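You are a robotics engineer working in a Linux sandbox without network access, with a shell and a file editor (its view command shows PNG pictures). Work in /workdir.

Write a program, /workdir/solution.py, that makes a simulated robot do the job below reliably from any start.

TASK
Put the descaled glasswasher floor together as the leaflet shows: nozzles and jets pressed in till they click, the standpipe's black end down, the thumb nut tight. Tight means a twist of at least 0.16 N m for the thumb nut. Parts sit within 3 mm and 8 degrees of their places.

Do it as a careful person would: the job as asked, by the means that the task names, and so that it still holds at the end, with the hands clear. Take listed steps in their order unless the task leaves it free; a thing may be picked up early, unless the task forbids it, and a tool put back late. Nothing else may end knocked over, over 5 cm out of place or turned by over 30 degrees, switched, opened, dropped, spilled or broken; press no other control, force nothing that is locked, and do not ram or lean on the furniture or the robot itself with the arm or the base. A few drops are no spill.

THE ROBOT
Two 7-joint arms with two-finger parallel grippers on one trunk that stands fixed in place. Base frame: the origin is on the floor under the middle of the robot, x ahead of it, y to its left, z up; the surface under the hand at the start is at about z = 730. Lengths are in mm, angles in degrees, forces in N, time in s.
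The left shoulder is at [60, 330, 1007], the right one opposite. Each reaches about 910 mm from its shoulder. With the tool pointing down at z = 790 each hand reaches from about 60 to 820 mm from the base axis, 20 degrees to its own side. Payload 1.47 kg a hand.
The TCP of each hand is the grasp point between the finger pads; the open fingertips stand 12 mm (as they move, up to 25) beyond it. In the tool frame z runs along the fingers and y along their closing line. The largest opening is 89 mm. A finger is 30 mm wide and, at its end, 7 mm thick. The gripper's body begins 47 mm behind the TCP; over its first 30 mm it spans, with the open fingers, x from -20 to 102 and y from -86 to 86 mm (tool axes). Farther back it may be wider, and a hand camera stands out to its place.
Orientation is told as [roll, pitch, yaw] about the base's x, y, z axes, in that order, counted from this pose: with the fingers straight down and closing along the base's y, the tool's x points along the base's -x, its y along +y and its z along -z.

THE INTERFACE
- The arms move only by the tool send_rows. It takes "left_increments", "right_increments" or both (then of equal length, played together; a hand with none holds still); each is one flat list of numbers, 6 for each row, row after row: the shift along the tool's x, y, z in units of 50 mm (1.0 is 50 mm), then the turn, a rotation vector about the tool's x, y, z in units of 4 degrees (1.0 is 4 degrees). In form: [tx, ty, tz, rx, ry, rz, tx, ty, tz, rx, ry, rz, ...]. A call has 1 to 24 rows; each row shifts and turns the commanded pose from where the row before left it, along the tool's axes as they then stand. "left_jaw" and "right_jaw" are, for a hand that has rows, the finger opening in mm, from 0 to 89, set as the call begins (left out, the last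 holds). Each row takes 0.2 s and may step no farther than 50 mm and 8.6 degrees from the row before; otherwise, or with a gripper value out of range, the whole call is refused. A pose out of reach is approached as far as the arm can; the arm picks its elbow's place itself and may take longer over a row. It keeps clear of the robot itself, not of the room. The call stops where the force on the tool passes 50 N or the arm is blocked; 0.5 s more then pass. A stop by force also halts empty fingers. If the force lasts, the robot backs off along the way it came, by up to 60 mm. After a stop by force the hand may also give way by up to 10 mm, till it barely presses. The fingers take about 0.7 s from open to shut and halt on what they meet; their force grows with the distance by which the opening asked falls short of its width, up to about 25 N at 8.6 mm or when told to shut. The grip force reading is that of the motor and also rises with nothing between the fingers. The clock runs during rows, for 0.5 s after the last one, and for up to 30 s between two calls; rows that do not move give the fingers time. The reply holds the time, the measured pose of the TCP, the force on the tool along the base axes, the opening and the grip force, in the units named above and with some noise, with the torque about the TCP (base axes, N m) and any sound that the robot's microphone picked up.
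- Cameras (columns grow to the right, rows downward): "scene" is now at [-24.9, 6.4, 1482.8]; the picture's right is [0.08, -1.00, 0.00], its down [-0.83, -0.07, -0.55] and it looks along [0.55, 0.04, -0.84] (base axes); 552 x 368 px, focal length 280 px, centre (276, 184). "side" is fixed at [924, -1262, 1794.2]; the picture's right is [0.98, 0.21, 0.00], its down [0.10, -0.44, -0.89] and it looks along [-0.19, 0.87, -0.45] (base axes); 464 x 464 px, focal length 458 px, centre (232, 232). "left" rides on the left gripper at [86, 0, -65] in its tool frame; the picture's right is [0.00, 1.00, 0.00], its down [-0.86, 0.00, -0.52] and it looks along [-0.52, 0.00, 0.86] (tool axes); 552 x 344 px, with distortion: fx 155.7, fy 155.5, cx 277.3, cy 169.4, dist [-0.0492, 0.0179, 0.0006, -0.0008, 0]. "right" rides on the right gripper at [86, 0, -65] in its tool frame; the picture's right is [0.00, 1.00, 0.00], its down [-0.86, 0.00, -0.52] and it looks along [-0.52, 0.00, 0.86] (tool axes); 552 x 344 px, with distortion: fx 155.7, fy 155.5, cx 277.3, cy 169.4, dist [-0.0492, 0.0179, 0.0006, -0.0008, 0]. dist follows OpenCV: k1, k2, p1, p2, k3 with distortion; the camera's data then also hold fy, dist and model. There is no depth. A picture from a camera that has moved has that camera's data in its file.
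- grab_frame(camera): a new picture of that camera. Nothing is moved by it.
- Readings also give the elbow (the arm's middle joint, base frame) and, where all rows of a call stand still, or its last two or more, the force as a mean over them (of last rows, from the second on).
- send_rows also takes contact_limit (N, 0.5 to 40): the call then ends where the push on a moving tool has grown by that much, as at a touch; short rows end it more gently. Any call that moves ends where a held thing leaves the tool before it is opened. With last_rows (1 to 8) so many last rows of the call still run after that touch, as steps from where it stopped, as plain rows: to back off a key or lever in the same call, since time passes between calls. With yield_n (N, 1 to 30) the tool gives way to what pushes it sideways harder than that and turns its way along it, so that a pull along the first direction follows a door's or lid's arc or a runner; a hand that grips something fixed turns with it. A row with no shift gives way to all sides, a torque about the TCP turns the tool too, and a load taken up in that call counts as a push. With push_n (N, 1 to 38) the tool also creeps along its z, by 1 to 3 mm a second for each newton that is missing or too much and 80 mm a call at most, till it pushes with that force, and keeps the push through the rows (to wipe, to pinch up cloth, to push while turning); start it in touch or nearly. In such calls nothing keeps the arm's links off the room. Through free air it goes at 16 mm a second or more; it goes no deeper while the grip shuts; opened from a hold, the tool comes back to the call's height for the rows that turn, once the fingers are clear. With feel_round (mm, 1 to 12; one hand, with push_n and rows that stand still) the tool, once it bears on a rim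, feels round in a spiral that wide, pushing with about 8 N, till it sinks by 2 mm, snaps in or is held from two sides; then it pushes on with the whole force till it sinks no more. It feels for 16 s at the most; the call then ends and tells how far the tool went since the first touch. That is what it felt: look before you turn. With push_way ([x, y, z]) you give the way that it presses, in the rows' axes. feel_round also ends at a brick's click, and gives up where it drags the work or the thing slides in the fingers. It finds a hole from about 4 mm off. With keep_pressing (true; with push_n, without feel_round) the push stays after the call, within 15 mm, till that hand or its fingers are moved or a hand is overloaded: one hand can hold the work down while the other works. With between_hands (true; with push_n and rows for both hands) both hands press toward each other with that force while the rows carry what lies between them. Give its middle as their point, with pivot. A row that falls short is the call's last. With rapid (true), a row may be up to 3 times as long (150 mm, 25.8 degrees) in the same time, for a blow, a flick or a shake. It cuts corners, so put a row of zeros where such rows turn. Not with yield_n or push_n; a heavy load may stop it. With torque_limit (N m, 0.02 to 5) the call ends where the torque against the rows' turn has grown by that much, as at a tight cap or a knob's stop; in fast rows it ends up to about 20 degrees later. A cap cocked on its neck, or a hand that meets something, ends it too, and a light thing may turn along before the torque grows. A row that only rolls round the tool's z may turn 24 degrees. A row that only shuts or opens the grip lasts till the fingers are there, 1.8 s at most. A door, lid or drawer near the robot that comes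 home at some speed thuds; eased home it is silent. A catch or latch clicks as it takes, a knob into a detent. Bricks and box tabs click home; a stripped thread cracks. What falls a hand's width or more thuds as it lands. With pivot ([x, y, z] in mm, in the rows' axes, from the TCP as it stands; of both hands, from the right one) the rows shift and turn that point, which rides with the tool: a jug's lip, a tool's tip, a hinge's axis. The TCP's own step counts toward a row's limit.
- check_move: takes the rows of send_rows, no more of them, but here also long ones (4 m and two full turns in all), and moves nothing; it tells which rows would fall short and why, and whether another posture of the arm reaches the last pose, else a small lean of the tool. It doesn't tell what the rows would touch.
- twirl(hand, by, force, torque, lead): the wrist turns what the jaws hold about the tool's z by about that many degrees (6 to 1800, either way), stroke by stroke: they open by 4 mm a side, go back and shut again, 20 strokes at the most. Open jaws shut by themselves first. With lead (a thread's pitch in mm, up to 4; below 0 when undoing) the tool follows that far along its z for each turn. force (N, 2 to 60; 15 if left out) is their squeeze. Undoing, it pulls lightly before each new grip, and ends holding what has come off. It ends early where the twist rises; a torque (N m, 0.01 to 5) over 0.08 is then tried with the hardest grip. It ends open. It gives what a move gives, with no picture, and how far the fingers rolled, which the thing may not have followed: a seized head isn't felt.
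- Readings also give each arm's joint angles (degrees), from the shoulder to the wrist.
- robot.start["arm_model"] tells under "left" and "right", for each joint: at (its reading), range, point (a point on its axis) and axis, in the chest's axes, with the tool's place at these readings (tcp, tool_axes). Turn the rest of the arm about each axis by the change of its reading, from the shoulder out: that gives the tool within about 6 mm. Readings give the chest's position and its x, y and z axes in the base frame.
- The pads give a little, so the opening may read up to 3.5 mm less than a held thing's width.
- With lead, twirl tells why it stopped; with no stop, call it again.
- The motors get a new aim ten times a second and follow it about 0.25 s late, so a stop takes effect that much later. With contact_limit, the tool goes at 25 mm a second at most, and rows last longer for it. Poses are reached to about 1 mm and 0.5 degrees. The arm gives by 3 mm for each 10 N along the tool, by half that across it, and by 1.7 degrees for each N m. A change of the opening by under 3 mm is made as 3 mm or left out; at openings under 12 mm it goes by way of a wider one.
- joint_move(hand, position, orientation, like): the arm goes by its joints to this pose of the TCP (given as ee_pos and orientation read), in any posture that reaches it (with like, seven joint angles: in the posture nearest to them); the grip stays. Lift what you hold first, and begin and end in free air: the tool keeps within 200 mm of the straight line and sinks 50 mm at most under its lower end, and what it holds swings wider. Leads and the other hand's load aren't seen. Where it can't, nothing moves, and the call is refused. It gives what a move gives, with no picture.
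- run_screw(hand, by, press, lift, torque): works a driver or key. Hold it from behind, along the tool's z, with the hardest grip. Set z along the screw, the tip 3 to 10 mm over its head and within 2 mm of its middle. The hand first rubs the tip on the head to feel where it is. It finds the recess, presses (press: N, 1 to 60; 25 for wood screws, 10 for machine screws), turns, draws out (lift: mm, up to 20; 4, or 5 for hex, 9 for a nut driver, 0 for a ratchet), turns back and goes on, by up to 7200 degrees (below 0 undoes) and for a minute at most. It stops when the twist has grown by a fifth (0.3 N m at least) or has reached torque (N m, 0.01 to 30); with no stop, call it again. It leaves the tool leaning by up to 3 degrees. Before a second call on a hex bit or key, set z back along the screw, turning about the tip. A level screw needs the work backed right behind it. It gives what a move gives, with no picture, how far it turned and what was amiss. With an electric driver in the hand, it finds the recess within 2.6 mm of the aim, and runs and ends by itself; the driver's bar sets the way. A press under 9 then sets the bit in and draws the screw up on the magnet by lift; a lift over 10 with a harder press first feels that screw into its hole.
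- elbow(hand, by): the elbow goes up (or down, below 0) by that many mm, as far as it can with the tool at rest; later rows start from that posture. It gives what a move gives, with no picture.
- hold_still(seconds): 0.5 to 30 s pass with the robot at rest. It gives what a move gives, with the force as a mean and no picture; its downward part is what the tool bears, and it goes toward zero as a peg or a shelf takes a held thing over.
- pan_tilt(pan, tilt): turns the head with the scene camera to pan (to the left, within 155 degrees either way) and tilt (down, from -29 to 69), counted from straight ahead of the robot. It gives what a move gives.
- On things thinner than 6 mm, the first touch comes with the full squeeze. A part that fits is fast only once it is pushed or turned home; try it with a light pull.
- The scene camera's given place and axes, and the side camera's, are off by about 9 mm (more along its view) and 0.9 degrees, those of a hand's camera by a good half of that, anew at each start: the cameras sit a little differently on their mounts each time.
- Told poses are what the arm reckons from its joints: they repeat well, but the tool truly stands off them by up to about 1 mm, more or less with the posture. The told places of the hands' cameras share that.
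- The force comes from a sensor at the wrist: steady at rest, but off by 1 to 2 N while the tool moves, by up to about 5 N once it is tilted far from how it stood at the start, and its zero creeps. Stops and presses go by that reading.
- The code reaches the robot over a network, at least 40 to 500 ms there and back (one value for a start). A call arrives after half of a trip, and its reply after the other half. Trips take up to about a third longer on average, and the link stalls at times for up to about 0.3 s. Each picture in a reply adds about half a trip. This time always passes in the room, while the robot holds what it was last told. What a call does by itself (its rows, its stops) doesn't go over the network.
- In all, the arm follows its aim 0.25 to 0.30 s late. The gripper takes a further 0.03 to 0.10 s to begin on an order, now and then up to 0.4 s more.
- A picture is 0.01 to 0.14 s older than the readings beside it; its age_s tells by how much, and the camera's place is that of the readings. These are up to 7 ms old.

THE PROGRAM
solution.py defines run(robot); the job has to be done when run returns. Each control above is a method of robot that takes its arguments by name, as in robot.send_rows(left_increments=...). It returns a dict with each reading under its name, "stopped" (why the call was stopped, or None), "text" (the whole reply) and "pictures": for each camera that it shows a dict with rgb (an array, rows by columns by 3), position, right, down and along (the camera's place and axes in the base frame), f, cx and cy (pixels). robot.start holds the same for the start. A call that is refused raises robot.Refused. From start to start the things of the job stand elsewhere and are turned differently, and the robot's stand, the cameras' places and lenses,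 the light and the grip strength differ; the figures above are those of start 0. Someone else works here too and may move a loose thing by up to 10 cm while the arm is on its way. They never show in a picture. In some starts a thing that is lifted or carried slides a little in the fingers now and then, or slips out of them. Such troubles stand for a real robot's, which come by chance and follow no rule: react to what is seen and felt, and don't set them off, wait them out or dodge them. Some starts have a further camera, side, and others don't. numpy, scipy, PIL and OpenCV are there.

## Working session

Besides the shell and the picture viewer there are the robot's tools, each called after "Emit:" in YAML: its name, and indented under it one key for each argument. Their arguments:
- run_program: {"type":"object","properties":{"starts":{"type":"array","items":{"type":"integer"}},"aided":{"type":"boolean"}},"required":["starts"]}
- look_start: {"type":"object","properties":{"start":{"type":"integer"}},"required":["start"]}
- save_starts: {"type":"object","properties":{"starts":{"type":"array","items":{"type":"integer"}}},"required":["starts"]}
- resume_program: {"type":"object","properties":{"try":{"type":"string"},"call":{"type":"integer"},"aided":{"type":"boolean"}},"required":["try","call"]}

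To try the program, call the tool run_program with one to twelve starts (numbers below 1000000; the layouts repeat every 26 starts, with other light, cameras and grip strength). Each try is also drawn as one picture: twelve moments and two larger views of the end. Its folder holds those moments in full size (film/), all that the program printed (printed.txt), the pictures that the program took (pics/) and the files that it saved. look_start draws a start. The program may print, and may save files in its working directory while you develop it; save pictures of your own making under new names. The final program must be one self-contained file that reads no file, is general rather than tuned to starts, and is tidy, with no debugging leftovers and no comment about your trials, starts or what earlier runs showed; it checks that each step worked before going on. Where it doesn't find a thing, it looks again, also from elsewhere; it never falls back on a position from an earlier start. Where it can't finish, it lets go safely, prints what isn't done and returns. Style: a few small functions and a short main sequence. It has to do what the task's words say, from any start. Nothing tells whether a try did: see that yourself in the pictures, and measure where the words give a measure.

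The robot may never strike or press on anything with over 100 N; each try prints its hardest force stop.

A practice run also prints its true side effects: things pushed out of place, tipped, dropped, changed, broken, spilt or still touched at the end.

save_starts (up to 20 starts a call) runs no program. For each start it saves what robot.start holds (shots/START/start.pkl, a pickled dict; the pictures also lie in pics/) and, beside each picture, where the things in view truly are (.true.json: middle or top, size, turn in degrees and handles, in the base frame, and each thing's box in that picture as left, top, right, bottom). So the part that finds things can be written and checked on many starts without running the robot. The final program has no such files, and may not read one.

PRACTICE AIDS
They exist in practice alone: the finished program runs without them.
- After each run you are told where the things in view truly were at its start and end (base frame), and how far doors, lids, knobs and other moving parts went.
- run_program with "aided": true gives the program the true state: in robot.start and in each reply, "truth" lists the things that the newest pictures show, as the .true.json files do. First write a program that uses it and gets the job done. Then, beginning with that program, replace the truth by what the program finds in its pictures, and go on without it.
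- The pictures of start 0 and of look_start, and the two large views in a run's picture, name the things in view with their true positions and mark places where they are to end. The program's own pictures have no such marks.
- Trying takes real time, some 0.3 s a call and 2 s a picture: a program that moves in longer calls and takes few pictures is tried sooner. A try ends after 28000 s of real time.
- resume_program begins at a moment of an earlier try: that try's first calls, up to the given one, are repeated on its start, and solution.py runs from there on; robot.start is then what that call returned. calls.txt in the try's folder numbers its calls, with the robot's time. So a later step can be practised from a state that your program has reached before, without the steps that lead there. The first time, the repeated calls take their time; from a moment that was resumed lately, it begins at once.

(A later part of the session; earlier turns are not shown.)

```bash
cd /workdir/dev && wc -l s/* && cat s/1_base.py s/3_move.py
```

```text
  173 s/1_base.py
  378 s/2_see.py
  333 s/3_move.py
  423 s/4_job.py
   31 s/9_dbg.py
 1338 total
"""Puts the glasswasher floor together in the order of the leaflet.

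Lengths are in mm and angles in degrees. A part's own frame has its origin in the middle of its bottom and z up its axis.
"""
from contextlib import suppress
from operator import itemgetter
from typing import NamedTuple

import cv2
import numpy as np
from scipy.optimize import least_squares
from scipy.spatial.transform import Rotation

TABLE, RACK, PLATE, SPINDLE = 730.0, 744.0, 765.0, 868.0
UP = np.array([0.0, 0.0, 1.0])
norm = np.linalg.norm
cheapest = itemgetter(0)    # options begin with their cost


class Kind(NamedTuple):
    name: str
    count: int
    profile: tuple      # (height, radius) from the bottom up
    colour: tuple       # log of red/green, blue/green and green, against the table
    seat: float         # height of its bottom when fitted
    grip: float         # the fingertips hold it this far above its bottom
    bore: float = 0
    bar: tuple = ()     # an arm's half width, thickness and holes' radius
    holes: tuple = ()   # where these holes lie along the arm

    def width(self, height):
        return 2 * np.interp(height, *np.transpose(self.profile))


PIPE = Kind('standpipe', 1, ((0, 15), (58, 15)), (0.23, -0.18, 0.38), 737, 36, 11)
CUP = Kind('filter cup', 2, ((0, 24), (40, 24)), (0.18, -0.1, -0.1), 737, 30.5, 21)
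LID = Kind('strainer lid', 2, ((0, 20), (7, 20), (7, 26), (11, 26), (11, 7), (23, 7)), (-0.5, 0.32, -0.35), 770, 13)
BUSH = Kind('bush', 1, ((0, 16), (15, 16)), (0.46, -1.35, -0.18), 785, 4, 5.5)
WASH = Kind('wash arm', 1, ((0, 22), (18, 22)), (0.15, -0.1, 0.25), 800, 4, 5.5, (15, 14, 4.45), (-115, -60, 60, 115))
NOZZLE = Kind('nozzle', 4, ((0, 3.3), (1.2, 4.4), (8, 4.4), (8, 9), (17, 9), (20, 5.4)), (1.3, 0, -1), 806, 10.3)
SPACER = Kind('spacer', 1, ((0, 13), (14, 13)), (0.18, 0.03, -1.15), 818, 3, 5.5)
RINSE = Kind('rinse arm', 1, ((0, 17), (17, 17)), (0.2, -0.15, 0.45), 832, 4, 5.5, (10, 13, 3.6), (-112, -55, 55, 112))
JET = Kind('jet', 4, ((0, 2.5), (1.2, 3.5), (8, 3.5), (8, 7), (17, 7), (20, 4.2)), (-0.68, -0.41, -0.31), 837, 10.9)
WASHER = Kind('washer', 1, ((0, 14.5), (8, 14.5)), (1.43, -0.14, -0.94), 849, 2, 5.5)
NUT = Kind('thumb nut', 1, ((0, 16), (16, 16)), (0.24, -0.16, 0.13), 857, 4, 5.2)
KINDS = PIPE, CUP, LID, BUSH, WASH, NOZZLE, SPACER, RINSE, JET, WASHER, NUT
SMALL, CARRIER = {WASH: NOZZLE, RINSE: JET}, {NOZZLE: WASH, JET: RINSE}
CUP_HOLES, PIPE_HOLE = ((100, -85), (-100, -85)), (90, 85)


class Trouble(Exception):
    """A step that did not work."""


# ---------------------------------------------------------------- geometry

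def wrap(angle, period=360):
    return (angle + period / 2) % period - period / 2


def way(heading):
    return np.array([np.cos(np.radians(heading)), np.sin(np.radians(heading)), 0.0])


def heading_of(v):
    return np.degrees(np.arctan2(v[1], v[0]))


def turned(vector):
    return Rotation.from_rotvec(vector, degrees=True).as_matrix()


def tool_axes(heading, lean=0.0):
    """Tool pointing down with its camera toward the heading, then leaning its tip that way."""
    return turned(heading * UP) @ np.diag([1.0, -1.0, -1.0]) @ turned([0, lean, 0])


def tool_angles(axes):
    """The tool's heading, and the rotation vector that tips it from straight down."""
    swing = np.array([axes[1, 2], -axes[0, 2], 0])
    swing *= np.degrees(np.arctan2(norm(swing), -axes[2, 2])) / (norm(swing) + 1e-12)
    return heading_of(turned(-swing) @ axes[:, 0]), swing


def fingertip(opening):
    """How far the fingertips stand beyond the TCP."""
    return np.sqrt(55 ** 2 - (opening / 2 - 9) ** 2) - 30.15


def circle(centre, radius, n=24):
    """A curve is an array of rows [point, tangent]."""
    a = np.arange(n) * 2 * np.pi / n
    out = np.column_stack([np.cos(a), np.sin(a), 0 * a])
    return np.stack([centre + radius * out, np.cross(UP, out)], 1)


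def segment(a, b, step):
    a, b = np.array(a, float), np.array(b, float)
    n = int(norm(b - a) / step) + 1
    t = (np.arange(n)[:, None] + 0.5) / n
    return np.stack([a + t * (b - a), 0 * t + (b - a) / norm(b - a)], 1)


def rectangle(x, y, z, step=10):
    corners = [[-x, -y, z], [x, -y, z], [x, y, z], [-x, y, z], [-x, -y, z]]
    return np.vstack([segment(a, b, step) for a, b in zip(corners, corners[1:])])


def moved(curve, origin, frame):
    return curve @ frame.T + [origin, [0, 0, 0]]


def placed(curve, x, y, heading):
    return moved(curve, [x, y, 0], turned(heading * UP))


def outline(kind, eye, filled=()):
    """The edges that a part shows to a point, all in its own frame. Some holes of an arm may be filled."""
    z, r = np.array(kind.profile, float).T
    curves = [circle([0, 0, h], radius, int(10 + 1.5 * radius)) for h, radius in kind.profile]
    for (a, radius), (b, above) in zip(kind.profile, kind.profile[1:]):
        if b - a > 3 and radius == above and norm(eye[:2]) > radius:
            for side in (1, -1):
                out = radius * way(heading_of(eye) + side * np.degrees(np.arccos(radius / norm(eye[:2]))))
                curves.append(segment(out + a * UP, out + b * UP, 3))
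    curve = np.vstack(curves)
    rays = (eye - curve[:, 0]) / norm(eye - curve[:, 0], axis=1, keepdims=True)
    probes = curve[:, None, 0] + np.array([-30, -15, -8, -4, -2, -0.7, 0.7, 2, 4, 8, 15, 30])[:, None] * rays[:, None]
    hidden = (norm(probes[..., :2], axis=2) < np.interp(probes[..., 2], z, r, 0, 0) - 0.1).any(1)
    top = z[-1] * (eye[2] > 0)
    curves = [curve[~hidden & (curve[:, 0, 2] != top)], curve[curve[:, 0, 2] == top]]
    if kind.bore:
        curves.append(circle([0, 0, top], kind.bore, int(10 + 1.5 * kind.bore)))
    if kind.bar:
        half, thick, bore = kind.bar
        low = rectangle(135, half, 0)
        bar = np.vstack([rectangle(135, half, thick), low[np.sum((eye - low[:, 0]) * np.cross(low[:, 1], UP), 1) > 20]])
        curves = curves[1:] + [bar[abs(bar[:, 0, 0]) > r[0] + 4]]
        for x in kind.holes:
            foot = np.array([x, 0, thick - 8])
            head = outline(SMALL[kind], eye - foot)[::2] + [foot, [0, 0, 0]]
            curves.append(head[head[:, 0, 2] >= thick] if x in filled else circle([x, 0, thick], bore, 14))
    return np.vstack(curves)


class Part:
    """A part at rest on a level: upright (tilt 0), lying with its top toward the heading (90) or upside down (180)."""

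    def __init__(self, kind, x, y, heading=0.0, tilt=0, level=TABLE):
        self.kind, self.x, self.y, self.heading, self.tilt, self.level = kind, x, y, heading, tilt, level
        self.length, self.radius = np.max(kind.profile, 0)
        self.frame = turned(heading * UP) @ turned([0, tilt, 0])
        self.middle = np.array([x, y, level + (self.radius if tilt == 90 else self.length / 2)])
        self.origin = self.middle - self.length / 2 * self.frame[:, 2]
        self.round = tilt != 90 and not kind.bar

    def at(self, x, y, heading):
        return Part(self.kind, x, y, heading, self.tilt, self.level)

    def blocks(self):
        """Level outlines with everything of the part under them."""
        top = 2 * self.middle[2] - self.level
        if self.tilt == 90:
            shapes = [rectangle(self.length / 2, self.radius, top, 2)]
        else:
            shapes = [circle([0, 0, top], self.radius)]
        if self.kind.bar:
            shapes.append(rectangle(135, self.kind.bar[0], self.level + self.kind.bar[1], 4))
        return [placed(shape, self.x, self.y, self.heading) for shape in shapes]


FLOOR = np.vstack([rectangle(150, 140, PLATE), circle([0, 0, PLATE], 31.8), circle([*PIPE_HOLE, PLATE], 15.3),
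                   *[circle([*hole, PLATE], 24.6) for hole in CUP_HOLES]])


# ---------------------------------------------------------------- the hands

class Hand:
    """One arm. It keeps track of the commanded pose, on which all rows build."""

    def __init__(self, robot, side):
        self.robot, self.side, self.sign = robot, side, 1 if side == 'left' else -1
        self.shoulder = np.array([60, 330 * self.sign, 1007.0])
        self.home = np.array([400, 450 * self.sign, 1000.0])
        self.eye, self.grip, self.fallen = np.zeros(9), None, {}
        self.reset_posture()
        self.read(robot.hold_still(seconds=0.5))
        picture = robot.grab_frame(camera=side)['pictures'][side]
        self.mount = self.seen_axes.T @ (picture['position'] - self.seen)
        self.mount_axes = self.seen_axes.T @ np.column_stack([picture[k] for k in ('right', 'down', 'along')])

    def read(self, reply, anew=True):
        self.reply = reply
        self.seen = np.add(reply[self.side + '_ee_pos'], [*self.eye[OFFSET], 0])
        angles = Rotation.from_euler('xyz', reply[self.side + '_orientation'], degrees=True)
        self.seen_axes = angles.as_matrix() @ np.diag([-1.0, 1.0, -1.0])
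        self.force = np.array(reply[self.side + '_contact_force'], float)
        self.opening, self.joints = reply[self.side + '_opening'], reply[self.side + '_joint angles']
        if anew:
            self.at, self.axes, self.count = self.seen, self.seen_axes, 1
        elif norm(self.force) < 1.5:
            self.count = min(self.count + 1, 8)
            self.at = self.at + (self.seen - self.at) / self.count
            self.axes = self.axes @ turned(Rotation.from_matrix(self.axes.T @ self.seen_axes).as_rotvec(degrees=True) / self.count)
        trace(self)  # dbg

    def may_flip(self):
        """A wrist that is about straight may come out bent the other way, which shortens the reach."""
        return self.joints[5] < 15

    def reset_posture(self):
        self.read(self.robot.joint_move(hand=self.side, position=self.home.tolist(), orientation=[0, 0, 180],
                                        like=[-19, -22, 0, 133, 0, 68, -19]))

    def look(self):
        self.follow([(self.at, self.axes)] * 2)
        view = View(self.robot.grab_frame(camera=self.side)['pictures'][self.side], self, self.opening)
        keep(view)  # dbg
        return view

    def follow(self, poses, jaw=None, **options):
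        """Plays a list of (place, axes) as rows. Gives False where a touch that was asked for ended them."""
        if jaw is not None:
            options[self.side + '_jaw'] = float(np.clip(jaw, 0, 89))
        for first in range(0, len(poses), 24):
            rows = []
            for at, axes in poses[first:first + 24]:
                rows += [*self.axes.T @ (at - self.at) / 50, *Rotation.from_matrix(self.axes.T @ axes).as_rotvec(degrees=True) / 4]
                self.at, self.axes = at, axes
            reply = self.robot.send_rows(**{self.side + '_increments': [float(x) for x in rows]}, **options)
            ended = reply['stopped'] or ('out of reach' in reply['text'] and 'out of reach')
            self.read(reply, anew=ended or 'push_n' in options)
            if self.grip and self.opening < self.grip.width - 4.5:
                kind = self.grip.kind
                self.fallen[kind], self.grip = self.grip.where(), None
                raise Trouble(f'the {kind.name} slipped out of the fingers')
            if ended and not {'contact_limit', 'push_n'} & set(options):
                raise Trouble(ended)
            if ended:
                return False
        return True

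    def path(self, at, axes, step=45, start=None, longer=0):
        """A straight way, turning so that the camera never passes between the hand and the shoulder."""
        ends = []
        for place, (heading, swing) in ((self.at if start is None else start, tool_angles(self.axes)), (at, tool_angles(axes))):
            azimuth = heading_of(place - self.shoulder)
            ends.append(np.r_[place, azimuth + wrap(heading - azimuth), swing])
        change = ends[1] - ends[0]
        n = int(max((norm(change[:3]) + longer) / step, norm(change[3:]) / 7)) + 1
        return [(q[:3], turned(q[4:]) @ tool_axes(q[3])) for q in np.linspace(*ends, n + 1)[1:]]

    def go(self, at, axes=None, step=45, **options):
        return self.follow(self.path(np.array(at, float), self.axes if axes is None else axes, step), **options)

    def jaw(self, opening):
        self.follow([(self.at, self.axes)] * 2, jaw=opening)

    def release(self, gap=12):
        self.grip = None
        self.jaw(self.opening + gap)

    def strain(self, at, axes):
        """What poses cost the arm; no end of it where they are out of reach."""
        flange = at - 247 * axes[..., 2] - self.shoulder
        aside = flange - np.sum(flange * axes[..., 2], -1, keepdims=True) * axes[..., 2]
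        stretch = norm(flange - 76 * aside / norm(aside, axis=-1, keepdims=True), axis=-1)
        twist = abs(wrap(heading_of(axes[..., 0].T) - heading_of(flange.T)))
        beyond = (stretch - 600) / 20, (300 - stretch) / 70, (-self.sign * at[..., 1] - 100) / 120, twist / 110
        cost = np.sum(np.maximum(beyond, 0) ** 2, 0)
        return np.where((stretch > 644) | (stretch < 150) | (twist > 155), np.inf, cost)

    def within_reach(self, at, axes):
        """The place, drawn toward the shoulder as far as it takes to reach it."""
        places = at - np.arange(0, 60, 2)[:, None] * way(heading_of(at - self.shoulder))
        return places[np.isfinite(self.strain(places, np.array(30 * [axes]))).argmax()]


def gripper_points(opening):
    """Points all over the gripper's underside, in the tool's frame."""
    fingers = [[x, side * (opening / 2 + y), fingertip(opening) - z] for side in (1, -1) for x in (-15, -7.5, 0, 7.5, 15)
               for y, z in ((0, 0), (7, 0), (12, 19), (14, 35), (20, 42), (27, 48), (35, 54), (42, 58))]
    palm = [[x, y, -47] for x in range(-20, 103, 10) for y in range(-40, 41, 10) if x <= 20 or abs(y) <= 30]
    wrist = [circle([0, 0, -z], radius, 30)[:, 0] for z, radius in ((75, 50), (110, 55), (150, 65), (200, 90), (247, 125))]
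    return np.vstack([fingers, palm, *wrist])


class Room:
    """The heights of all that is in the way, with several margins."""

    def __init__(self, blocks):
        heights = np.maximum(relief(blocks), TABLE - 20)
        self.maps = np.array([cv2.dilate(heights, disc(margin)) + margin / 2 for margin in (2, 4, 8, 14)])

    def crowding(self, points):
        i, j = np.moveaxis(cells(points), -1, 0)
        return np.tensordot([20, 2, 0.6, 0.2], np.sqrt((points[..., 2] < self.maps[:, i, j]).sum(-1)), 1)

    def cost(self, hand, at, axes, points):
        return hand.strain(at, axes) + self.crowding(at[..., None, :] + points @ np.swapaxes(axes, -1, -2))


class Grip:
    """How a part sits in a hand. The pads close on the vertical through a point, their lowest corner level with it."""

    def __init__(self, hand, part, point, width, heading, lean, aside=0):
        self.hand, self.kind, self.tilt, self.width, self.lean = hand, part.kind, part.tilt, width, lean
        axes = tool_axes(heading, lean)
        toward_corner = max(lean / 3, min(lean, 10) * (part.kind in CARRIER))
        at = point + (15 - toward_corner) * np.sin(np.radians(lean)) * UP - axes @ [aside - toward_corner, 0, fingertip(width)]
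        self.origin, self.frame = axes.T @ (part.origin - at), axes.T @ part.frame

    @classmethod
    def upright(cls, hand, kind, lean):
        part = Part(kind, 0, 0)
        return cls(hand, part, part.origin + kind.grip * UP, kind.width(kind.grip + 1), 0, lean)

    def pose(self, origin, frame):
        """The tool's pose that puts the part there."""
        axes = frame @ self.frame.T
        return origin - axes @ self.origin, axes

    def cost(self, room, origin, frame, top, gap=12):
        """The cost of holding the part there, and of bringing its bottom down from the height top."""
        at, axes = self.pose(origin, frame)
        return room.cost(self.hand, at, axes, gripper_points(self.width + gap)) + self.hand.strain(at + (top - origin[2]) * UP, axes)

    def points(self):
        part = Part(self.kind, 0, 0, level=0)
        rims = np.vstack(part.blocks())[:, 0]
        return self.origin + np.vstack([rims, rims * [1, 1, 0], [[0, 0, 0]]]) @ self.frame.T

    def where(self):
        return self.hand.seen + self.hand.seen_axes @ self.origin

    def go(self, origin, frame, **options):
        return self.hand.go(*self.pose(origin, frame), **options)

    def measure(self):
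        """Looks where the part sits between the pads. Gives the view, with the part masked out."""
        view = self.hand.look()

        def pose(v):
            return view.tcp() + view.axes @ (self.origin + self.frame[:, :2] @ v), view.axes @ self.frame

        shift, found = fit_part([view], self.kind, pose, [0, 0], [5, 1])
        print('  HELD', self.kind.name, shift, found)  # dbg
        self.origin = self.origin + self.frame[:, :2] @ shift
        view.hide(view.tcp() + self.points() @ view.axes.T)
        return view


# ---------------------------------------------------------------- the workplace

class Bench:
    """What is known of the table and all on it."""

    def __init__(self, robot):
        self.left, self.right = self.hands = [Hand(robot, side) for side in ('left', 'right')]
        self.floor = self.table = None
        self.calibrated, self.rounds = False, 0
        self.others, self.loose, self.fitted, self.angles = [], [], [], {}

    def site(self, kind, spot=(0, 0)):
        """A part in its place: spot is given on the plate or, for nozzles and jets, on their arm."""
        heading = self.angles.get(CARRIER.get(kind, kind), self.floor[2])
        x, y, _ = self.floor + turned(heading * UP) @ [*spot, 0]
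        return Part(kind, x, y, heading, level=kind.seat)

    def open_spots(self, kind):
        spots = {PIPE: [PIPE_HOLE], CUP: CUP_HOLES, LID: CUP_HOLES}.get(kind, [(0, 0)])
        if kind in CARRIER:
            spots = [(x, 0) for x in CARRIER[kind].holes]
        return [spot for spot in spots if (kind, spot) not in self.fitted]

    def missing(self):
        return [kind for kind in KINDS for _ in self.open_spots(kind)]

    def fallen(self):
        """Where parts that are still missing have left the fingers."""
        return {kind: place for hand in self.hands for kind, place in hand.fallen.items() if self.open_spots(kind)}

    def spindle(self):
        return np.r_[self.floor[:2], SPINDLE]

    def floor_blocks(self, without=()):
        shapes = rectangle(150, 140, PLATE, 4), circle([0, 0, 785], 30), circle([0, 0, SPINDLE], 5)
        parts = [self.site(*entry) for entry in self.fitted if entry[0] not in without]
        return [placed(shape, *self.floor) for shape in shapes] + [block for part in parts for block in part.blocks()]

    def blocks(self, without=()):
        loose = [block for part in self.loose if part not in without for block in part.blocks()]
        return self.floor_blocks(without) + self.others + loose

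    def free(self, blocks, margin=0):
        return cv2.dilate(self.table, disc(10)) * (cv2.dilate(relief(blocks), disc(margin)) == 0)

    def travel(self, hand, at, axes, jaw=None, alone=True):
        """Moves a hand up, across and down, by the lowest way that is clear."""
        other = self.right if hand is self.left else self.left
        if alone:
            self.park(other)
            if hand.may_flip():
                self.park(hand)
        room = Room(self.blocks())
        points = np.vstack([gripper_points(hand.opening), gripper_points(jaw or hand.opening)] + ([hand.grip.points()] if hand.grip else []))
        rises = range(0, 300, 25)
        for up, down, back in sorted(((a, b, c) for a in rises for b in rises for c in (0, 80, 160)), key=lambda r: r @ np.array([1, 1, 2])):
            start, end = hand.within_reach(hand.at + up * UP, hand.axes), at + down * UP
            if up and room.cost(hand, start, hand.axes, points) > 50:
                continue
            poses = [(start, hand.axes)] + hand.path(end, axes, 45, start, 3.2 * back)
            places, frames = (np.array(x) for x in zip(*poses))
            places[:, 0] -= back * np.sin(np.linspace(0, np.pi, len(poses)))
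            swept = places[:, None] + points @ np.swapaxes(frames, 1, 2)
            if np.isfinite(hand.strain(places[1:], frames[1:]).sum()) and not room.crowding(np.linspace(swept[:-1], swept[1:], 4)).any():
                break
        else:
            raise Trouble('there is no clear way')
        print('  WAY', up, down, back)  # dbg
        if up:
            hand.follow([(hand.at + 15 * UP, hand.axes)] + hand.path(start, hand.axes, start=hand.at + 15 * UP))
        hand.follow(list(zip(places, frames))[1:], jaw=jaw)
        if down:
            hand.go(at)

    def park(self, hand):
        if norm(hand.at - hand.home) > 20:
            self.travel(hand, hand.home, tool_axes(0), alone=False)
        if abs(hand.joints[2]) > 15 or hand.may_flip():
            hand.reset_posture()

    def look_at(self, point, distance, hands=None, turn=0):
        """Looks down at a point, the camera turned aside from the arm's direction by about that much."""
        room, points, options = Room(self.blocks()), gripper_points(70), []
        for hand in hands or self.hands:
            azimuth = heading_of(point - hand.shoulder)
            for off, lean, slant in ((a, b, c) for a in range(-135, 136, 15) for b in (0, 15, 30, 45) for c in (10, 20, 32)):
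                axes = tool_axes(azimuth + turn + off, lean)
                at = point - axes @ (distance * turned([0, -slant, 0])[:, 2] + hand.mount)
                cost = room.cost(hand, at, axes, points) + 3 * room.crowding(at - 10 * UP + points @ axes.T)
                options.append((cost + abs(off) / 15 + abs(slant - lean - 15) / 15 + norm(at - hand.at) / 400, hand, at, axes))
        cost, hand, at, axes = min(options, key=cheapest)
        if cost > 40:
            raise Trouble('there is no place to look from')
        self.travel(hand, at, axes, jaw=70)
        return hand.look()

    def read_arm(self, view, kind, focus=None):
        filled = [spot[0] for small, spot in self.fitted if small is SMALL[kind]]
        arm = measure_arm(view, self.site(kind), filled, focus)
        self.angles[kind] = arm.heading
        return arm

    def overview(self):
        views = []
        for hand in self.hands:
            self.park(hand)
        for hand in self.hands:
            for y, lean in ((500, 0), (410, 30), (130, 30)):
                hand.go([530 - 30 * (self.rounds % 3), hand.sign * y, 955], tool_axes(-90 * hand.sign, lean), jaw=89)
                views.append(hand.look())
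            hand.go(hand.home, tool_axes(0))
        self.rounds += 1
        return views

    def meet(self):
        """Finds the plate and the leaflet roughly, then measures the plate and the cameras from close by."""
        views = self.overview()
        self.table, self.floor = find_table(views), find_floor(views, range(0, 180, 3))
        self.others = find_leaflet(views, self.free(self.floor_blocks(), 4), self.floor)
        middle = np.r_[self.floor[:2], PLATE]
        close = [self.look_at(middle + [0, aside, 0], 210 + 30 * (self.rounds % 4), [hand], turn) for hand in self.hands
                 for aside, turn in ((130, 70), (-130, 70), (-130, -70), (130, -70))]
        before, self.floor = self.floor, calibrate(close, self.hands, find_floor(close, range(0, 180, 3)))
        for hand in self.hands:
            hand.read(hand.reply)
        if norm(self.floor[:2] - before[:2]) > 15:
            views = self.overview()
        self.take_stock(views + close)
        self.calibrated = True

    def survey(self, extra):
        """Looks the table over again, and from so many places more."""
        views = self.overview()
        floor, found = fit_floor(views, find_floor(views, self.floor[2] + np.arange(-30, 31, 3)), (4, 2, 1.5))
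        print('REFLOOR', floor - self.floor, found)  # dbg
        if norm(floor - self.floor) > 2:
            self.angles = {kind: angle + floor[2] - self.floor[2] for kind, angle in self.angles.items()}
            self.floor = floor
        for place in self.fallen().values():
            views += [self.look_at(np.r_[place[:2], TABLE + 20], 230, turn=turn) for turn in (70, -70)]
        for angle in np.arange(extra) * 137.5:
            views.append(self.look_at(np.r_[self.floor[:2], TABLE] + way(angle) * [150, 350, 0], 260, turn=60 * np.sin(angle)))
        self.take_stock(views)

    def take_stock(self, views):
        for view in views:
            view.mask_gripper()
        self.table = find_table(views)
        self.others = find_leaflet(views, self.free(self.floor_blocks()), self.floor)
        self.others += find_rack(views, self.free(self.floor_blocks() + self.others))
        blocks = self.floor_blocks() + self.others
        levels = {level: cv2.erode(np.uint8(relief(blocks) == level), disc(4)) for level in (RACK, PLATE)}
        self.loose = find_parts(views, self.missing(), {TABLE: self.free(blocks), **levels}, self.fallen())
        stock(self)  # dbg
```

```bash
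cd /workdir/dev && cat s/4_job.py s/9_dbg.py
```

```text
# ---------------------------------------------------------------- planning

HOVER = 55
GOOD = 22


def upright(heading):
    return turned(heading * UP)


def entry_height(kind):
    """The height at which a part's bottom first meets what takes it."""
    return {PIPE: PLATE, CUP: PLATE, LID: CUP.seat + 40}.get(kind, SPINDLE)


def end_height(kind):
    """How far down the hand brings a part. The bush slides the rest of its way, or the spindle would meet the palm."""
    return {BUSH: 797, NUT: SPINDLE - 3}.get(kind, kind.seat)


def fitting_cost(bench, room, grip, site, heading):
    origin, frame = np.r_[site.x, site.y, end_height(site.kind)], upright(heading)
    cost = grip.cost(room, origin, frame, entry_height(site.kind) + 15)
    if site.kind in CARRIER:
        cost += grip.hand.strain(*grip.pose(bench.spindle() + 15 * UP, frame)) / 2
    return cost


def working_cost(bench, room, kind, heading):
    """How hard the holes of an arm are to reach at this heading."""
    small = SMALL[kind]
    cost = 30 * (kind is RINSE and abs(wrap(heading - bench.angles[WASH], 180)) < 22)
    for hand in bench.hands if kind is WASH else [bench.right]:
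        grips = [Grip.upright(hand, small, lean) for lean in (0, 15, 30, 40)]
        for along in kind.holes[::3]:
            site = Part(small, *(bench.spindle() + along * way(heading))[:2])
            cost += min(15, *(fitting_cost(bench, room, grip, site, heading + side) + grip.lean / 8 for grip in grips for side in (90, -90)))
    return cost / (2 if kind is WASH else 1)


def ways_to_fit(bench, kind):
    """For each hand and lean of the tool, the best way to fit a part: (cost, grip, spot, heading)."""
    room, goals = Room(bench.blocks()), []
    for spot in bench.open_spots(kind):
        if kind in CARRIER:
            goals += [(abs(off) / 5 - abs(spot[0]) / 50, spot, bench.site(kind).heading + side + off) for side in (90, -90) for off in (-15, 0, 15)]
        elif kind.bar:
            costs = {heading: working_cost(bench, room, kind, heading) for heading in range(0, 180, 10)}
            goals += [(cost - min(costs.values()), spot, heading + side) for heading, cost in costs.items() for side in (0, 180)]
        else:
            goals += [(0, spot, heading) for heading in range(0, 360, 15)]
    grips = [Grip.upright(hand, kind, lean) for hand in bench.hands for lean in ((0, 2, 4, 6) if kind is NUT else (0, 10, 20, 30, 40))]
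    return [min(((cost + grip.lean / (1 if kind is NUT else 8) + fitting_cost(bench, room, grip, bench.site(kind, spot), heading), grip, spot, heading)
                 for cost, spot, heading in goals), key=cheapest) for grip in grips]


def headings_to_take(part):
    """The headings at which a part may be thought to rest, as far as a grip is concerned."""
    if part.kind.bar:
        return part.heading, part.heading + 180
    return [part.heading] if part.tilt == 90 else range(0, 360, 15)


def best_take(room, grips, part):
    """The cheapest of these grips on a part: (cost, grip, part as gripped, gap of the open fingers)."""
    turns = [part.at(part.x, part.y, heading) for heading in headings_to_take(part)]
    return min(((grip.cost(room, turn.origin, turn.frame, turn.origin[2] + HOVER, gap) + (gap < 16), grip, turn, gap)
                for grip in grips for turn in turns for gap in (16, 10)), key=cheapest)


def passing_grip(hand, part):
    """A grip on the bottom end, which leaves the top to the other hand."""
    part, stub = part.at(0, 0, 0), 0.6 * part.kind.grip
    width = part.kind.width(stub)
    if part.tilt == 180:
        return Grip(hand, part, part.origin - stub * UP, width, 0, 0)
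    return Grip(hand, part, np.r_[part.origin[0] + stub - 15, 0, part.level + max(1.5, part.radius - 10)], width, 180, 0)


def shifting_grips(hand, part):
    """Grips that serve to move a part as it rests."""
    part = part.at(0, 0, 0)
    low, width = np.array([0, 0, part.level + 1.5]), 2 * part.radius
    if part.kind.bar:
        holds = [(low + [38, 0, 2], 2 * part.kind.bar[0], heading) for heading in (0, 180)]
    elif part.tilt == 0:
        holds = [(part.origin + part.kind.grip * UP, part.kind.width(part.kind.grip + 1), 0)]
    elif part.tilt == 180:
        holds = [(low, width, 0)]
    else:
        thickest = low + [np.mean([h for h, r in part.kind.profile if r == part.radius]) - part.length / 2, 0, 0]
        holds = [(thickest, width, 0), (thickest, width, 180), (low, part.length, 90), (low, part.length, -90)]
    return [Grip(hand, part, *hold, lean, aside) for hold in holds for lean, aside in ((0, 0), (0, 9), (0, -9), (15, 0), (30, 0), (40, 0))]


def best_plan(bench, room, part, ways):
    """The cheapest way from where a part rests to its place: (cost, take, way to fit)."""
    if part.tilt:
        take = best_take(room, [passing_grip(bench.left, part)], part)
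        pairs = [(take, option) for option in ways if option[1].hand is bench.right]
    else:
        pairs = [(best_take(room, [option[1]], part), option) for option in ways if np.isfinite(option[0])]
    return min(((take[0] + option[0], take, option) for take, option in pairs), key=cheapest, default=(np.inf, None, None))


def best_spot(bench, blocks, grip, near, ways):
    """Where to put a part down so that it can be fitted from there: (cost, part at rest there)."""
    room, free, options = Room(blocks), cv2.erode(bench.table, disc(40)) * bench.free(blocks, 20), []
    for x, y in GRID[::20, ::20][free[::20, ::20] > 0]:
        parts = [Part(grip.kind, x, y, heading, grip.tilt) for heading in range(0, 360, 30)]
        here = [(grip.cost(room, part.origin, part.frame, part.origin[2] + HOVER) + norm(part.origin - near) / 100, part)
                for part in parts if free[tuple(cells(np.vstack(part.blocks())[:, 0]).T)].all()]
        options += sorted(here, key=cheapest)[:1 if parts[0].round else 12]
    options = sorted(options, key=cheapest)[:150 if grip.kind.bar or grip.tilt == 90 else 30]
    return min(((cost + min(best_plan(bench, room, part, ways)[0], 100), part) for cost, part in options if cost < 100),
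               key=cheapest, default=(np.inf, None))


def plan_take(bench, part, ways):
    """How to take a part: (cost, take, way to fit). There is no way to fit where it is better to move the part first."""
    blocks = bench.blocks(without=[part])
    room = Room(blocks)
    plans = [best_plan(bench, room, part, ways)]
    if plans[0][0] > GOOD + min(ways, key=cheapest)[0]:
        for take in (best_take(room, shifting_grips(hand, part), part) for hand in bench.hands):
            plans.append((GOOD / 2 + take[0] + best_spot(bench, blocks, take[1], part.origin, ways)[0], take, None))
    plan = min(plans, key=cheapest)
    print('PLANS', [round(p[0], 1) for p in plans])  # dbg
    if plan[0] > 250:
        raise Trouble(f'the {part.kind.name} is out of reach')
    return plan


# ---------------------------------------------------------------- taking and handing on

def pick_up(bench, part, ways):
    """Takes a part. Gives the way to fit it, or None if it first has to be put somewhere better."""
    views = [bench.look_at(part.middle, 170, turn=50 * np.sign(part.y))]
    planned = None
    for _ in range(4):
        seen = locate(views[:1] + views[1:][-1:], part)
        bench.loose[bench.loose.index(part)] = part = seen
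        if planned and planned.tilt == part.tilt and (part.tilt != 90 or abs(wrap(planned.heading - part.heading)) < 15):
            break
        _, (cost, grip, planned, gap), option = plan_take(bench, part, ways)
        print('PLAN', part.kind.name, part.tilt, grip.hand.side, 'lean', grip.lean, 'h', round(planned.heading), 'gap', gap, round(cost, 1), option and (round(option[0], 1), option[1].lean, *option[2:]))  # dbg
        at, axes = grip.pose(planned.origin, planned.frame)
        bench.travel(grip.hand, at + HOVER * UP, axes, jaw=grip.width + gap)
        views.append(grip.hand.look())
    else:
        raise Trouble(f'it is not clear how the {part.kind.name} rests')
    planned = part.at(part.x, part.y, planned.heading + (0 if part.round else wrap(part.heading - planned.heading, 180)))
    grip.go(planned.origin + 30 * UP, planned.frame)
    if not grip.go(planned.origin, planned.frame, step=5, contact_limit=5) and grip.where()[2] > planned.origin[2] + 2:
        raise Trouble(f'the fingers met something at the {part.kind.name}')
    close_on(grip, planned.origin, planned.frame)
    bench.loose.remove(part)
    return grip.hand, option


def close_on(grip, origin, frame):
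    hand = grip.hand
    hand.jaw(0)
    if not -4.5 < hand.opening - grip.width < 1.5:
        hand.jaw(max(hand.opening, grip.width) + 10)
        raise Trouble(f'the fingers missed the {grip.kind.name}')
    grip.origin, grip.frame = hand.seen_axes.T @ (origin - hand.seen), hand.seen_axes.T @ frame
    hand.grip = grip


def set_down(bench, grip):
    """Puts the held part on a free spot of the table from which it can be fitted."""
    _, part = best_spot(bench, bench.blocks(), grip, grip.where(), ways_to_fit(bench, grip.kind))
    if part is None:
        raise Trouble(f'there is no room for the {grip.kind.name}')
    print('SET DOWN', part.x, part.y, part.heading)  # dbg
    bench.travel(grip.hand, *grip.pose(part.origin + 15 * UP, part.frame))
    grip.go(part.origin - UP, part.frame, step=3, contact_limit=3)
    grip.hand.release()
    bench.loose.append(part)


def hand_over(bench, giving, taking):
    """The left hand holds the part out with its top to the right hand, which takes it as if it stood upright."""
    frame = turned([giving.tilt / 2, 0, 0])
    offered = frame @ turned([0, 0, -90] if giving.tilt == 90 else [0, 0, 90]) @ (np.eye(3) if giving.tilt == 90 else giving.frame)
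    axis, room, near, part = frame[:, 2], Room(bench.blocks()), giving.where(), Part(giving.kind, 0, 0)
    feeling = Grip(taking.hand, part, part.origin + (part.length + 1.2) * UP, 0, 0, 0)
    inside = cv2.erode(bench.table, disc(90))[::15, ::15] > 0
    places = [np.array([x, y, z]) for x, y in GRID[::15, ::15][inside] if abs(y) < 300 and x < 650 for z in range(830, 1050, 30)]
    place = min(places, key=lambda p: 3 * giving.cost(room, p - 20 * UP, offered, p[2]) + 3 * taking.cost(room, p - 20 * UP, frame, p[2], 30)
                + feeling.cost(room, p, frame, p[2] + 80) + p[2] / 30 + norm(p - near) / 150)
    print('HAND OVER', place)  # dbg
    bench.travel(giving.hand, *giving.pose(place, offered))
    origin = giving.where()
    bench.travel(taking.hand, *feeling.pose(origin + 100 * axis, frame), jaw=0, alone=False)
    feeling.go(origin + 12 * axis, frame)
    if feeling.go(origin - 10 * axis, frame, step=1.5, contact_limit=2):
        raise Trouble(f'the {part.kind.name} sits askew in the fingers')
    giving.hand.read(taking.hand.reply, anew=False)
    print('  FELT', (feeling.where() - giving.where()) @ axis, giving.where() - origin)  # dbg
    origin = origin + (feeling.where() - giving.where()) @ axis * axis
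    feeling.go(origin + 20 * axis, frame)
    taking.go(origin + 25 * axis, frame, jaw=taking.width + 24)
    shift, found = fit_part([taking.hand.look()], part.kind, lambda v: (origin + frame[:, :2] @ v, frame), [0, 0], [5, 1.5], (4, 2, 1.5))
    print('  OFFERED', shift, found)  # dbg
    origin = origin + frame[:, :2] @ shift
    taking.go(origin, frame, step=6, contact_limit=5)
    close_on(taking, origin, frame)
    giving.hand.release(24)
    giving.hand.go(giving.hand.at - 60 * giving.hand.axes[:, 2])
    bench.park(giving.hand)


# ---------------------------------------------------------------- fitting

def lower_on(bench, grip, spot, heading):
    """Lowers a part into its hole or over the spindle, feeling round where it bears on a rim."""
    hand, kind, frame = grip.hand, grip.kind, upright(heading)
    entry, end = entry_height(kind), end_height(kind)
    site = bench.site(kind, spot).origin * [1, 1, 0]
    bench.travel(hand, *grip.pose(site + (entry + 15) * UP, frame))
    floor, found = fit_floor([grip.measure()], bench.floor)
    print('  FLOOR', floor - bench.floor, found)  # dbg
    if found[0] < 0.3 or norm(floor - bench.floor) > 3:
        raise Trouble('the floor plate is not where it was')
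    grip.go(site + (entry + 3) * UP, frame, step=8)
    for _ in range(4):
        grip.go(site + end * UP, frame, step=4, contact_limit=4)
        print('  LOWER', grip.where() - site - end * UP, hand.force)  # dbg
        if grip.where()[2] < end + min(8, 0.6 * (entry - end)):
            return
        felt = not hand.follow([(hand.at, hand.axes)] * 2, push_n=8, feel_round=4, push_way=(hand.axes.T @ -UP).tolist())
        if kind is NUT and felt and grip.where()[2] < end + 3:
            return
        site = grip.where() * [1, 1, 0]
    raise Trouble(f'the {kind.name} does not go down')


def tighten(hand):
    """Runs the nut down its thread."""
    hand.grip, top = None, hand.seen[2]
    for _ in range(5):
        hand.read(hand.robot.twirl(hand=hand.side, by=1800, force=15, torque=0.25, lead=1.5))
        if 'torque asked' in (hand.reply['stopped'] or '') and hand.seen[2] < top - 4:
            return
    raise Trouble('the thumb nut does not come tight')


def touch_off(bench, grip, frame):
    """Touches the spindle's top with the stem to learn how far it stands out of the fingers."""
    top = bench.spindle()
    bench.travel(grip.hand, *grip.pose(top + 15 * UP, frame))
    grip.measure()
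    grip.go(top + 5 * UP, frame, step=5)
    if grip.go(top - 8 * UP, frame, step=1.5, contact_limit=2):
        raise Trouble(f'the {grip.kind.name} sits askew in the fingers')
    print('  TOUCH', grip.where() - top, grip.hand.force)  # dbg
    grip.origin = grip.origin + grip.frame[:, 2] * (top[2] - grip.where()[2])
    grip.go(top + 15 * UP, frame)


def slide_in(grip, hole, outward, frame, depth):
    """Lands the stem short of the hole and slides it outward till it drops in. Gives the aim and the idle force."""
    hand = grip.hand
    grip.go(hole - 3.5 * outward + 2 * UP, frame, step=8)
    idle, aim = hand.force, hole - 3.5 * outward - depth * UP - 0.9 * way(heading_of(hole - hand.shoulder))
    grip.go(aim, frame, step=2.5)
    landed = grip.where()[2]
    for step in [2.0] + 14 * [0.8]:
        aim = aim + step * outward
        grip.go(aim, frame)
        force = hand.force - idle
        print('    slide', np.array([outward, np.cross(UP, outward), UP]) @ (grip.where() - hole), np.array([outward, np.cross(UP, outward), UP]) @ force)  # dbg
        if -force @ outward > max(force[2], 2):
            return aim if grip.where()[2] < landed - 0.6 else None, idle
        if (grip.where() - hole) @ outward > 3.5:
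            break
    return None, idle


def press_home(grip, aim, idle, outward, frame):
    """Presses in small steps, giving way sideways, till the part clicks."""
    hand = grip.hand
    down = 1.2 * UP + 0.4 * way(heading_of(aim - hand.shoulder))
    for step in range(36):
        aim = aim + 0.4 * ((hand.force - idle) @ outward) * outward - (step > 0) * down
        grip.go(aim, frame)
        print('    press', grip.where(), np.array([outward, np.cross(UP, outward), UP]) @ (hand.force - idle))  # dbg
        if 'snap' in hand.reply['text']:
            return True
        if hand.force[2] - idle[2] > 22:
            break
    return False


def press_in(bench, grip, spot, heading):
    """Presses a nozzle or jet into its arm. The arm tips under the push, so the part is set to lean outward."""
    hand, kind, along = grip.hand, grip.kind, spot[0]
    carrier = CARRIER[kind]
    turn = heading - bench.angles[carrier]

    def aim_at(arm):
        outward = np.sign(along) * way(arm.heading)
        hole = arm.origin + along * way(arm.heading) + carrier.bar[1] * UP
        return hole, outward, turned(3 * np.cross(UP, outward)) @ upright(arm.heading + turn)

    for aside in (0, 1.4, -1.4, 2.8, -2.8, 0):
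        if not aside:
            touch_off(bench, grip, upright(heading))
        hole, outward, frame = aim_at(bench.site(carrier))
        bench.travel(hand, *grip.pose(hole + 16 * UP - 15 * frame[:, 0], frame))
        hole, outward, frame = aim_at(bench.read_arm(grip.measure(), carrier, along))
        aim, idle = slide_in(grip, hole + aside * np.cross(UP, outward), outward, frame, 2.5 + 0.06 * abs(along))
        if aim is not None and press_home(grip, aim, idle, outward, frame):
            grip.go(np.r_[grip.where()[:2], kind.seat], frame, step=3)
            return
        hand.go(hand.at + 20 * UP, step=5)
    raise Trouble(f'the {kind.name} does not click in')


def fit_next(bench, kind):
    """Fits one part of a kind."""
    for _ in range(4):
        parts = [part for part in bench.loose if part.kind is kind]
        if not parts:
            raise Trouble(f'no {kind.name} was found')
        ways = ways_to_fit(bench, kind)
        part = min(parts, key=lambda part: best_plan(bench, Room(bench.blocks(without=[part])), part, ways)[0])
        hand, option = pick_up(bench, part, ways)
        if option:
            break
        set_down(bench, hand.grip)
    else:
        raise Trouble(f'the {kind.name} cannot be brought to its place')
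    _, grip, spot, heading = option
    if grip is not hand.grip:
        hand_over(bench, hand.grip, grip)
    (press_in if kind in CARRIER else lower_on)(bench, grip, spot, heading)
    if kind is NUT:
        tighten(grip.hand)
    grip.hand.release()
    bench.fitted.append((kind, spot))
    if kind.bar:
        bench.angles[kind] = heading
    bench.park(grip.hand)
    report(bench, kind)  # dbg


def align(bench, kind):
    """Turns the wash arm along the line of the cups, or the rinse arm across it. Gives whether it had to be turned."""
    for attempt in range(4):
        arm = bench.read_arm(bench.look_at(bench.site(kind).middle, 200), kind)
        turn = wrap(bench.floor[2] + 90 * (kind is RINSE) - arm.heading, 180)
        print('ALIGN', kind.name, round(turn, 1))  # dbg
        if abs(turn) < 2.5:
            return attempt > 0
        width = 2 * kind.bar[0] + 3
        room, points, options = Room(bench.blocks(without=[kind, SMALL[kind]])), gripper_points(width + 16), []
        for hand, along, facing, lean in ((a, b, c, d) for a in bench.hands for b in (86, -86) for c in (0, 180) for d in (0, 15, 30)):
            grip = Grip(hand, arm, arm.origin + along * way(arm.heading) + 5 * UP, width, arm.heading + facing, lean)
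            poses = [grip.pose(arm.origin, upright(arm.heading + a)) for a in np.linspace(0, turn, int(abs(turn) / 5) + 2)]
            costs = [room.cost(hand, *pose, points) + hand.strain(pose[0] + 30 * UP, pose[1]) for pose in poses]
            options.append((max(costs) + lean / 10, hand, poses))
        cost, hand, poses = min(options, key=cheapest)
        if cost > 40:
            break
        bench.travel(hand, poses[0][0] + 30 * UP, poses[0][1], jaw=width + 16)
        if not hand.go(*poses[0], step=5, contact_limit=5):
            break
        hand.jaw(width)
        bench.angles[kind] += turn
        hand.follow(poses[1:], contact_limit=8)
        hand.release(16)
    raise Trouble(f'the {kind.name} does not stand as the leaflet shows')


# ---------------------------------------------------------------- the job

def let_go(bench):
    """Puts down what the hands hold and takes them clear."""
    for hand in sorted(bench.hands, key=lambda hand: hand.grip is not None):
        if hand.grip:
            hand.go(hand.at + max(SPINDLE + 10 - hand.grip.where()[2], 0) * UP, step=10, contact_limit=15)
            set_down(bench, hand.grip)
        elif norm(hand.at - hand.home) > 20:
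            hand.go(hand.at - 40 * hand.axes[:, 2], step=10, contact_limit=8)
        bench.park(hand)


def persist(bench, step, kind):
    """Tries a step till it works, looking everything over after each failure."""
    for attempt in range(8):
        try:
            if attempt:
                let_go(bench)
            if not bench.calibrated:
                bench.meet()
            elif attempt:
                bench.survey(extra=min(2 * (attempt - 1), 6))
            return step(bench, kind)
        except (Trouble, bench.left.robot.Refused) as trouble:
            print('Trying again:', trouble)
    raise Trouble(f'the {kind.name} gave too much trouble')


def run(robot):
    bench = Bench(robot)
    try:
        for kind in KINDS:
            while bench.open_spots(kind):
                persist(bench, fit_next, kind)
            if kind in CARRIER:
                persist(bench, align, CARRIER[kind])
        for _ in range(3):
            if not any([persist(bench, align, kind) for kind in (WASH, RINSE)]):
                break
    except Trouble as trouble:
        print(f'Stopped, as {trouble}. Not fitted:', ', '.join(kind.name for kind in bench.missing()) or 'nothing')
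    with suppress(Trouble, robot.Refused):
        let_go(bench)


# ---------------------------------------------------------------- debugging
import pickle
np.set_printoptions(precision=2, suppress=True, linewidth=200)
KEPT = []
import builtins
TRACE = []
def print(*a):
    if not TRACE: TRACE.append(open('trace.txt', 'w', buffering=1))
    builtins.print(*a, file=TRACE[0])
    if str(a[0]).startswith(('Trying', 'Stopped')): builtins.print(*a)
def trace(h):
    rep = h.reply
    extra = [l[:170] for l in rep['text'].split('\n') if not l.startswith(('left_', 'right_', 'chest', 'head', 'clock')) and 'joints allow' not in l]
    hd, ln = tool_angles(h.seen_axes)
    print('  .', h.side[0], rep['clock'], h.seen, 'h%.0f' % wrap(hd), ln[:2].round(), 'F', h.force, 'w', h.opening, 'J', [int(j) for j in rep[h.side + '_joint angles']], 'ez', int(rep[h.side + '_elbow'][2]), extra or '')
def keep(view):
    KEPT.append(view.opening); print('  . picture', len(KEPT) - 1)
def save(bench):
    d = {k: getattr(bench, k) for k in ('floor', 'table', 'others', 'angles')}
    d['angles'] = {k.name: v for k, v in d['angles'].items()}
    d['fitted'] = [(k.name, s) for k, s in bench.fitted]
    d['loose'] = [(p.kind.name, p.x, p.y, p.heading, p.tilt, p.level) for p in bench.loose]
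    d['hands'] = [(h.eye, h.mount, h.mount_axes) for h in bench.hands]
    pickle.dump(d, open('state%d.pkl' % len(bench.fitted), 'wb'))
def stock(bench):
    print('STOCK', len(bench.loose), 'of', len(bench.missing()), ' '.join(f'{p.kind.name.split()[-1]}({p.x:.0f},{p.y:.0f}{"" if p.level == TABLE else "@%d" % p.level}) {p.score:.2f}/{p.second:.2f}' for p in bench.loose))
    save(bench)
def report(bench, kind):
    print('DONE', kind.name, len(bench.fitted), 'clock', bench.left.reply['clock'], bench.right.reply['clock']); save(bench)
```

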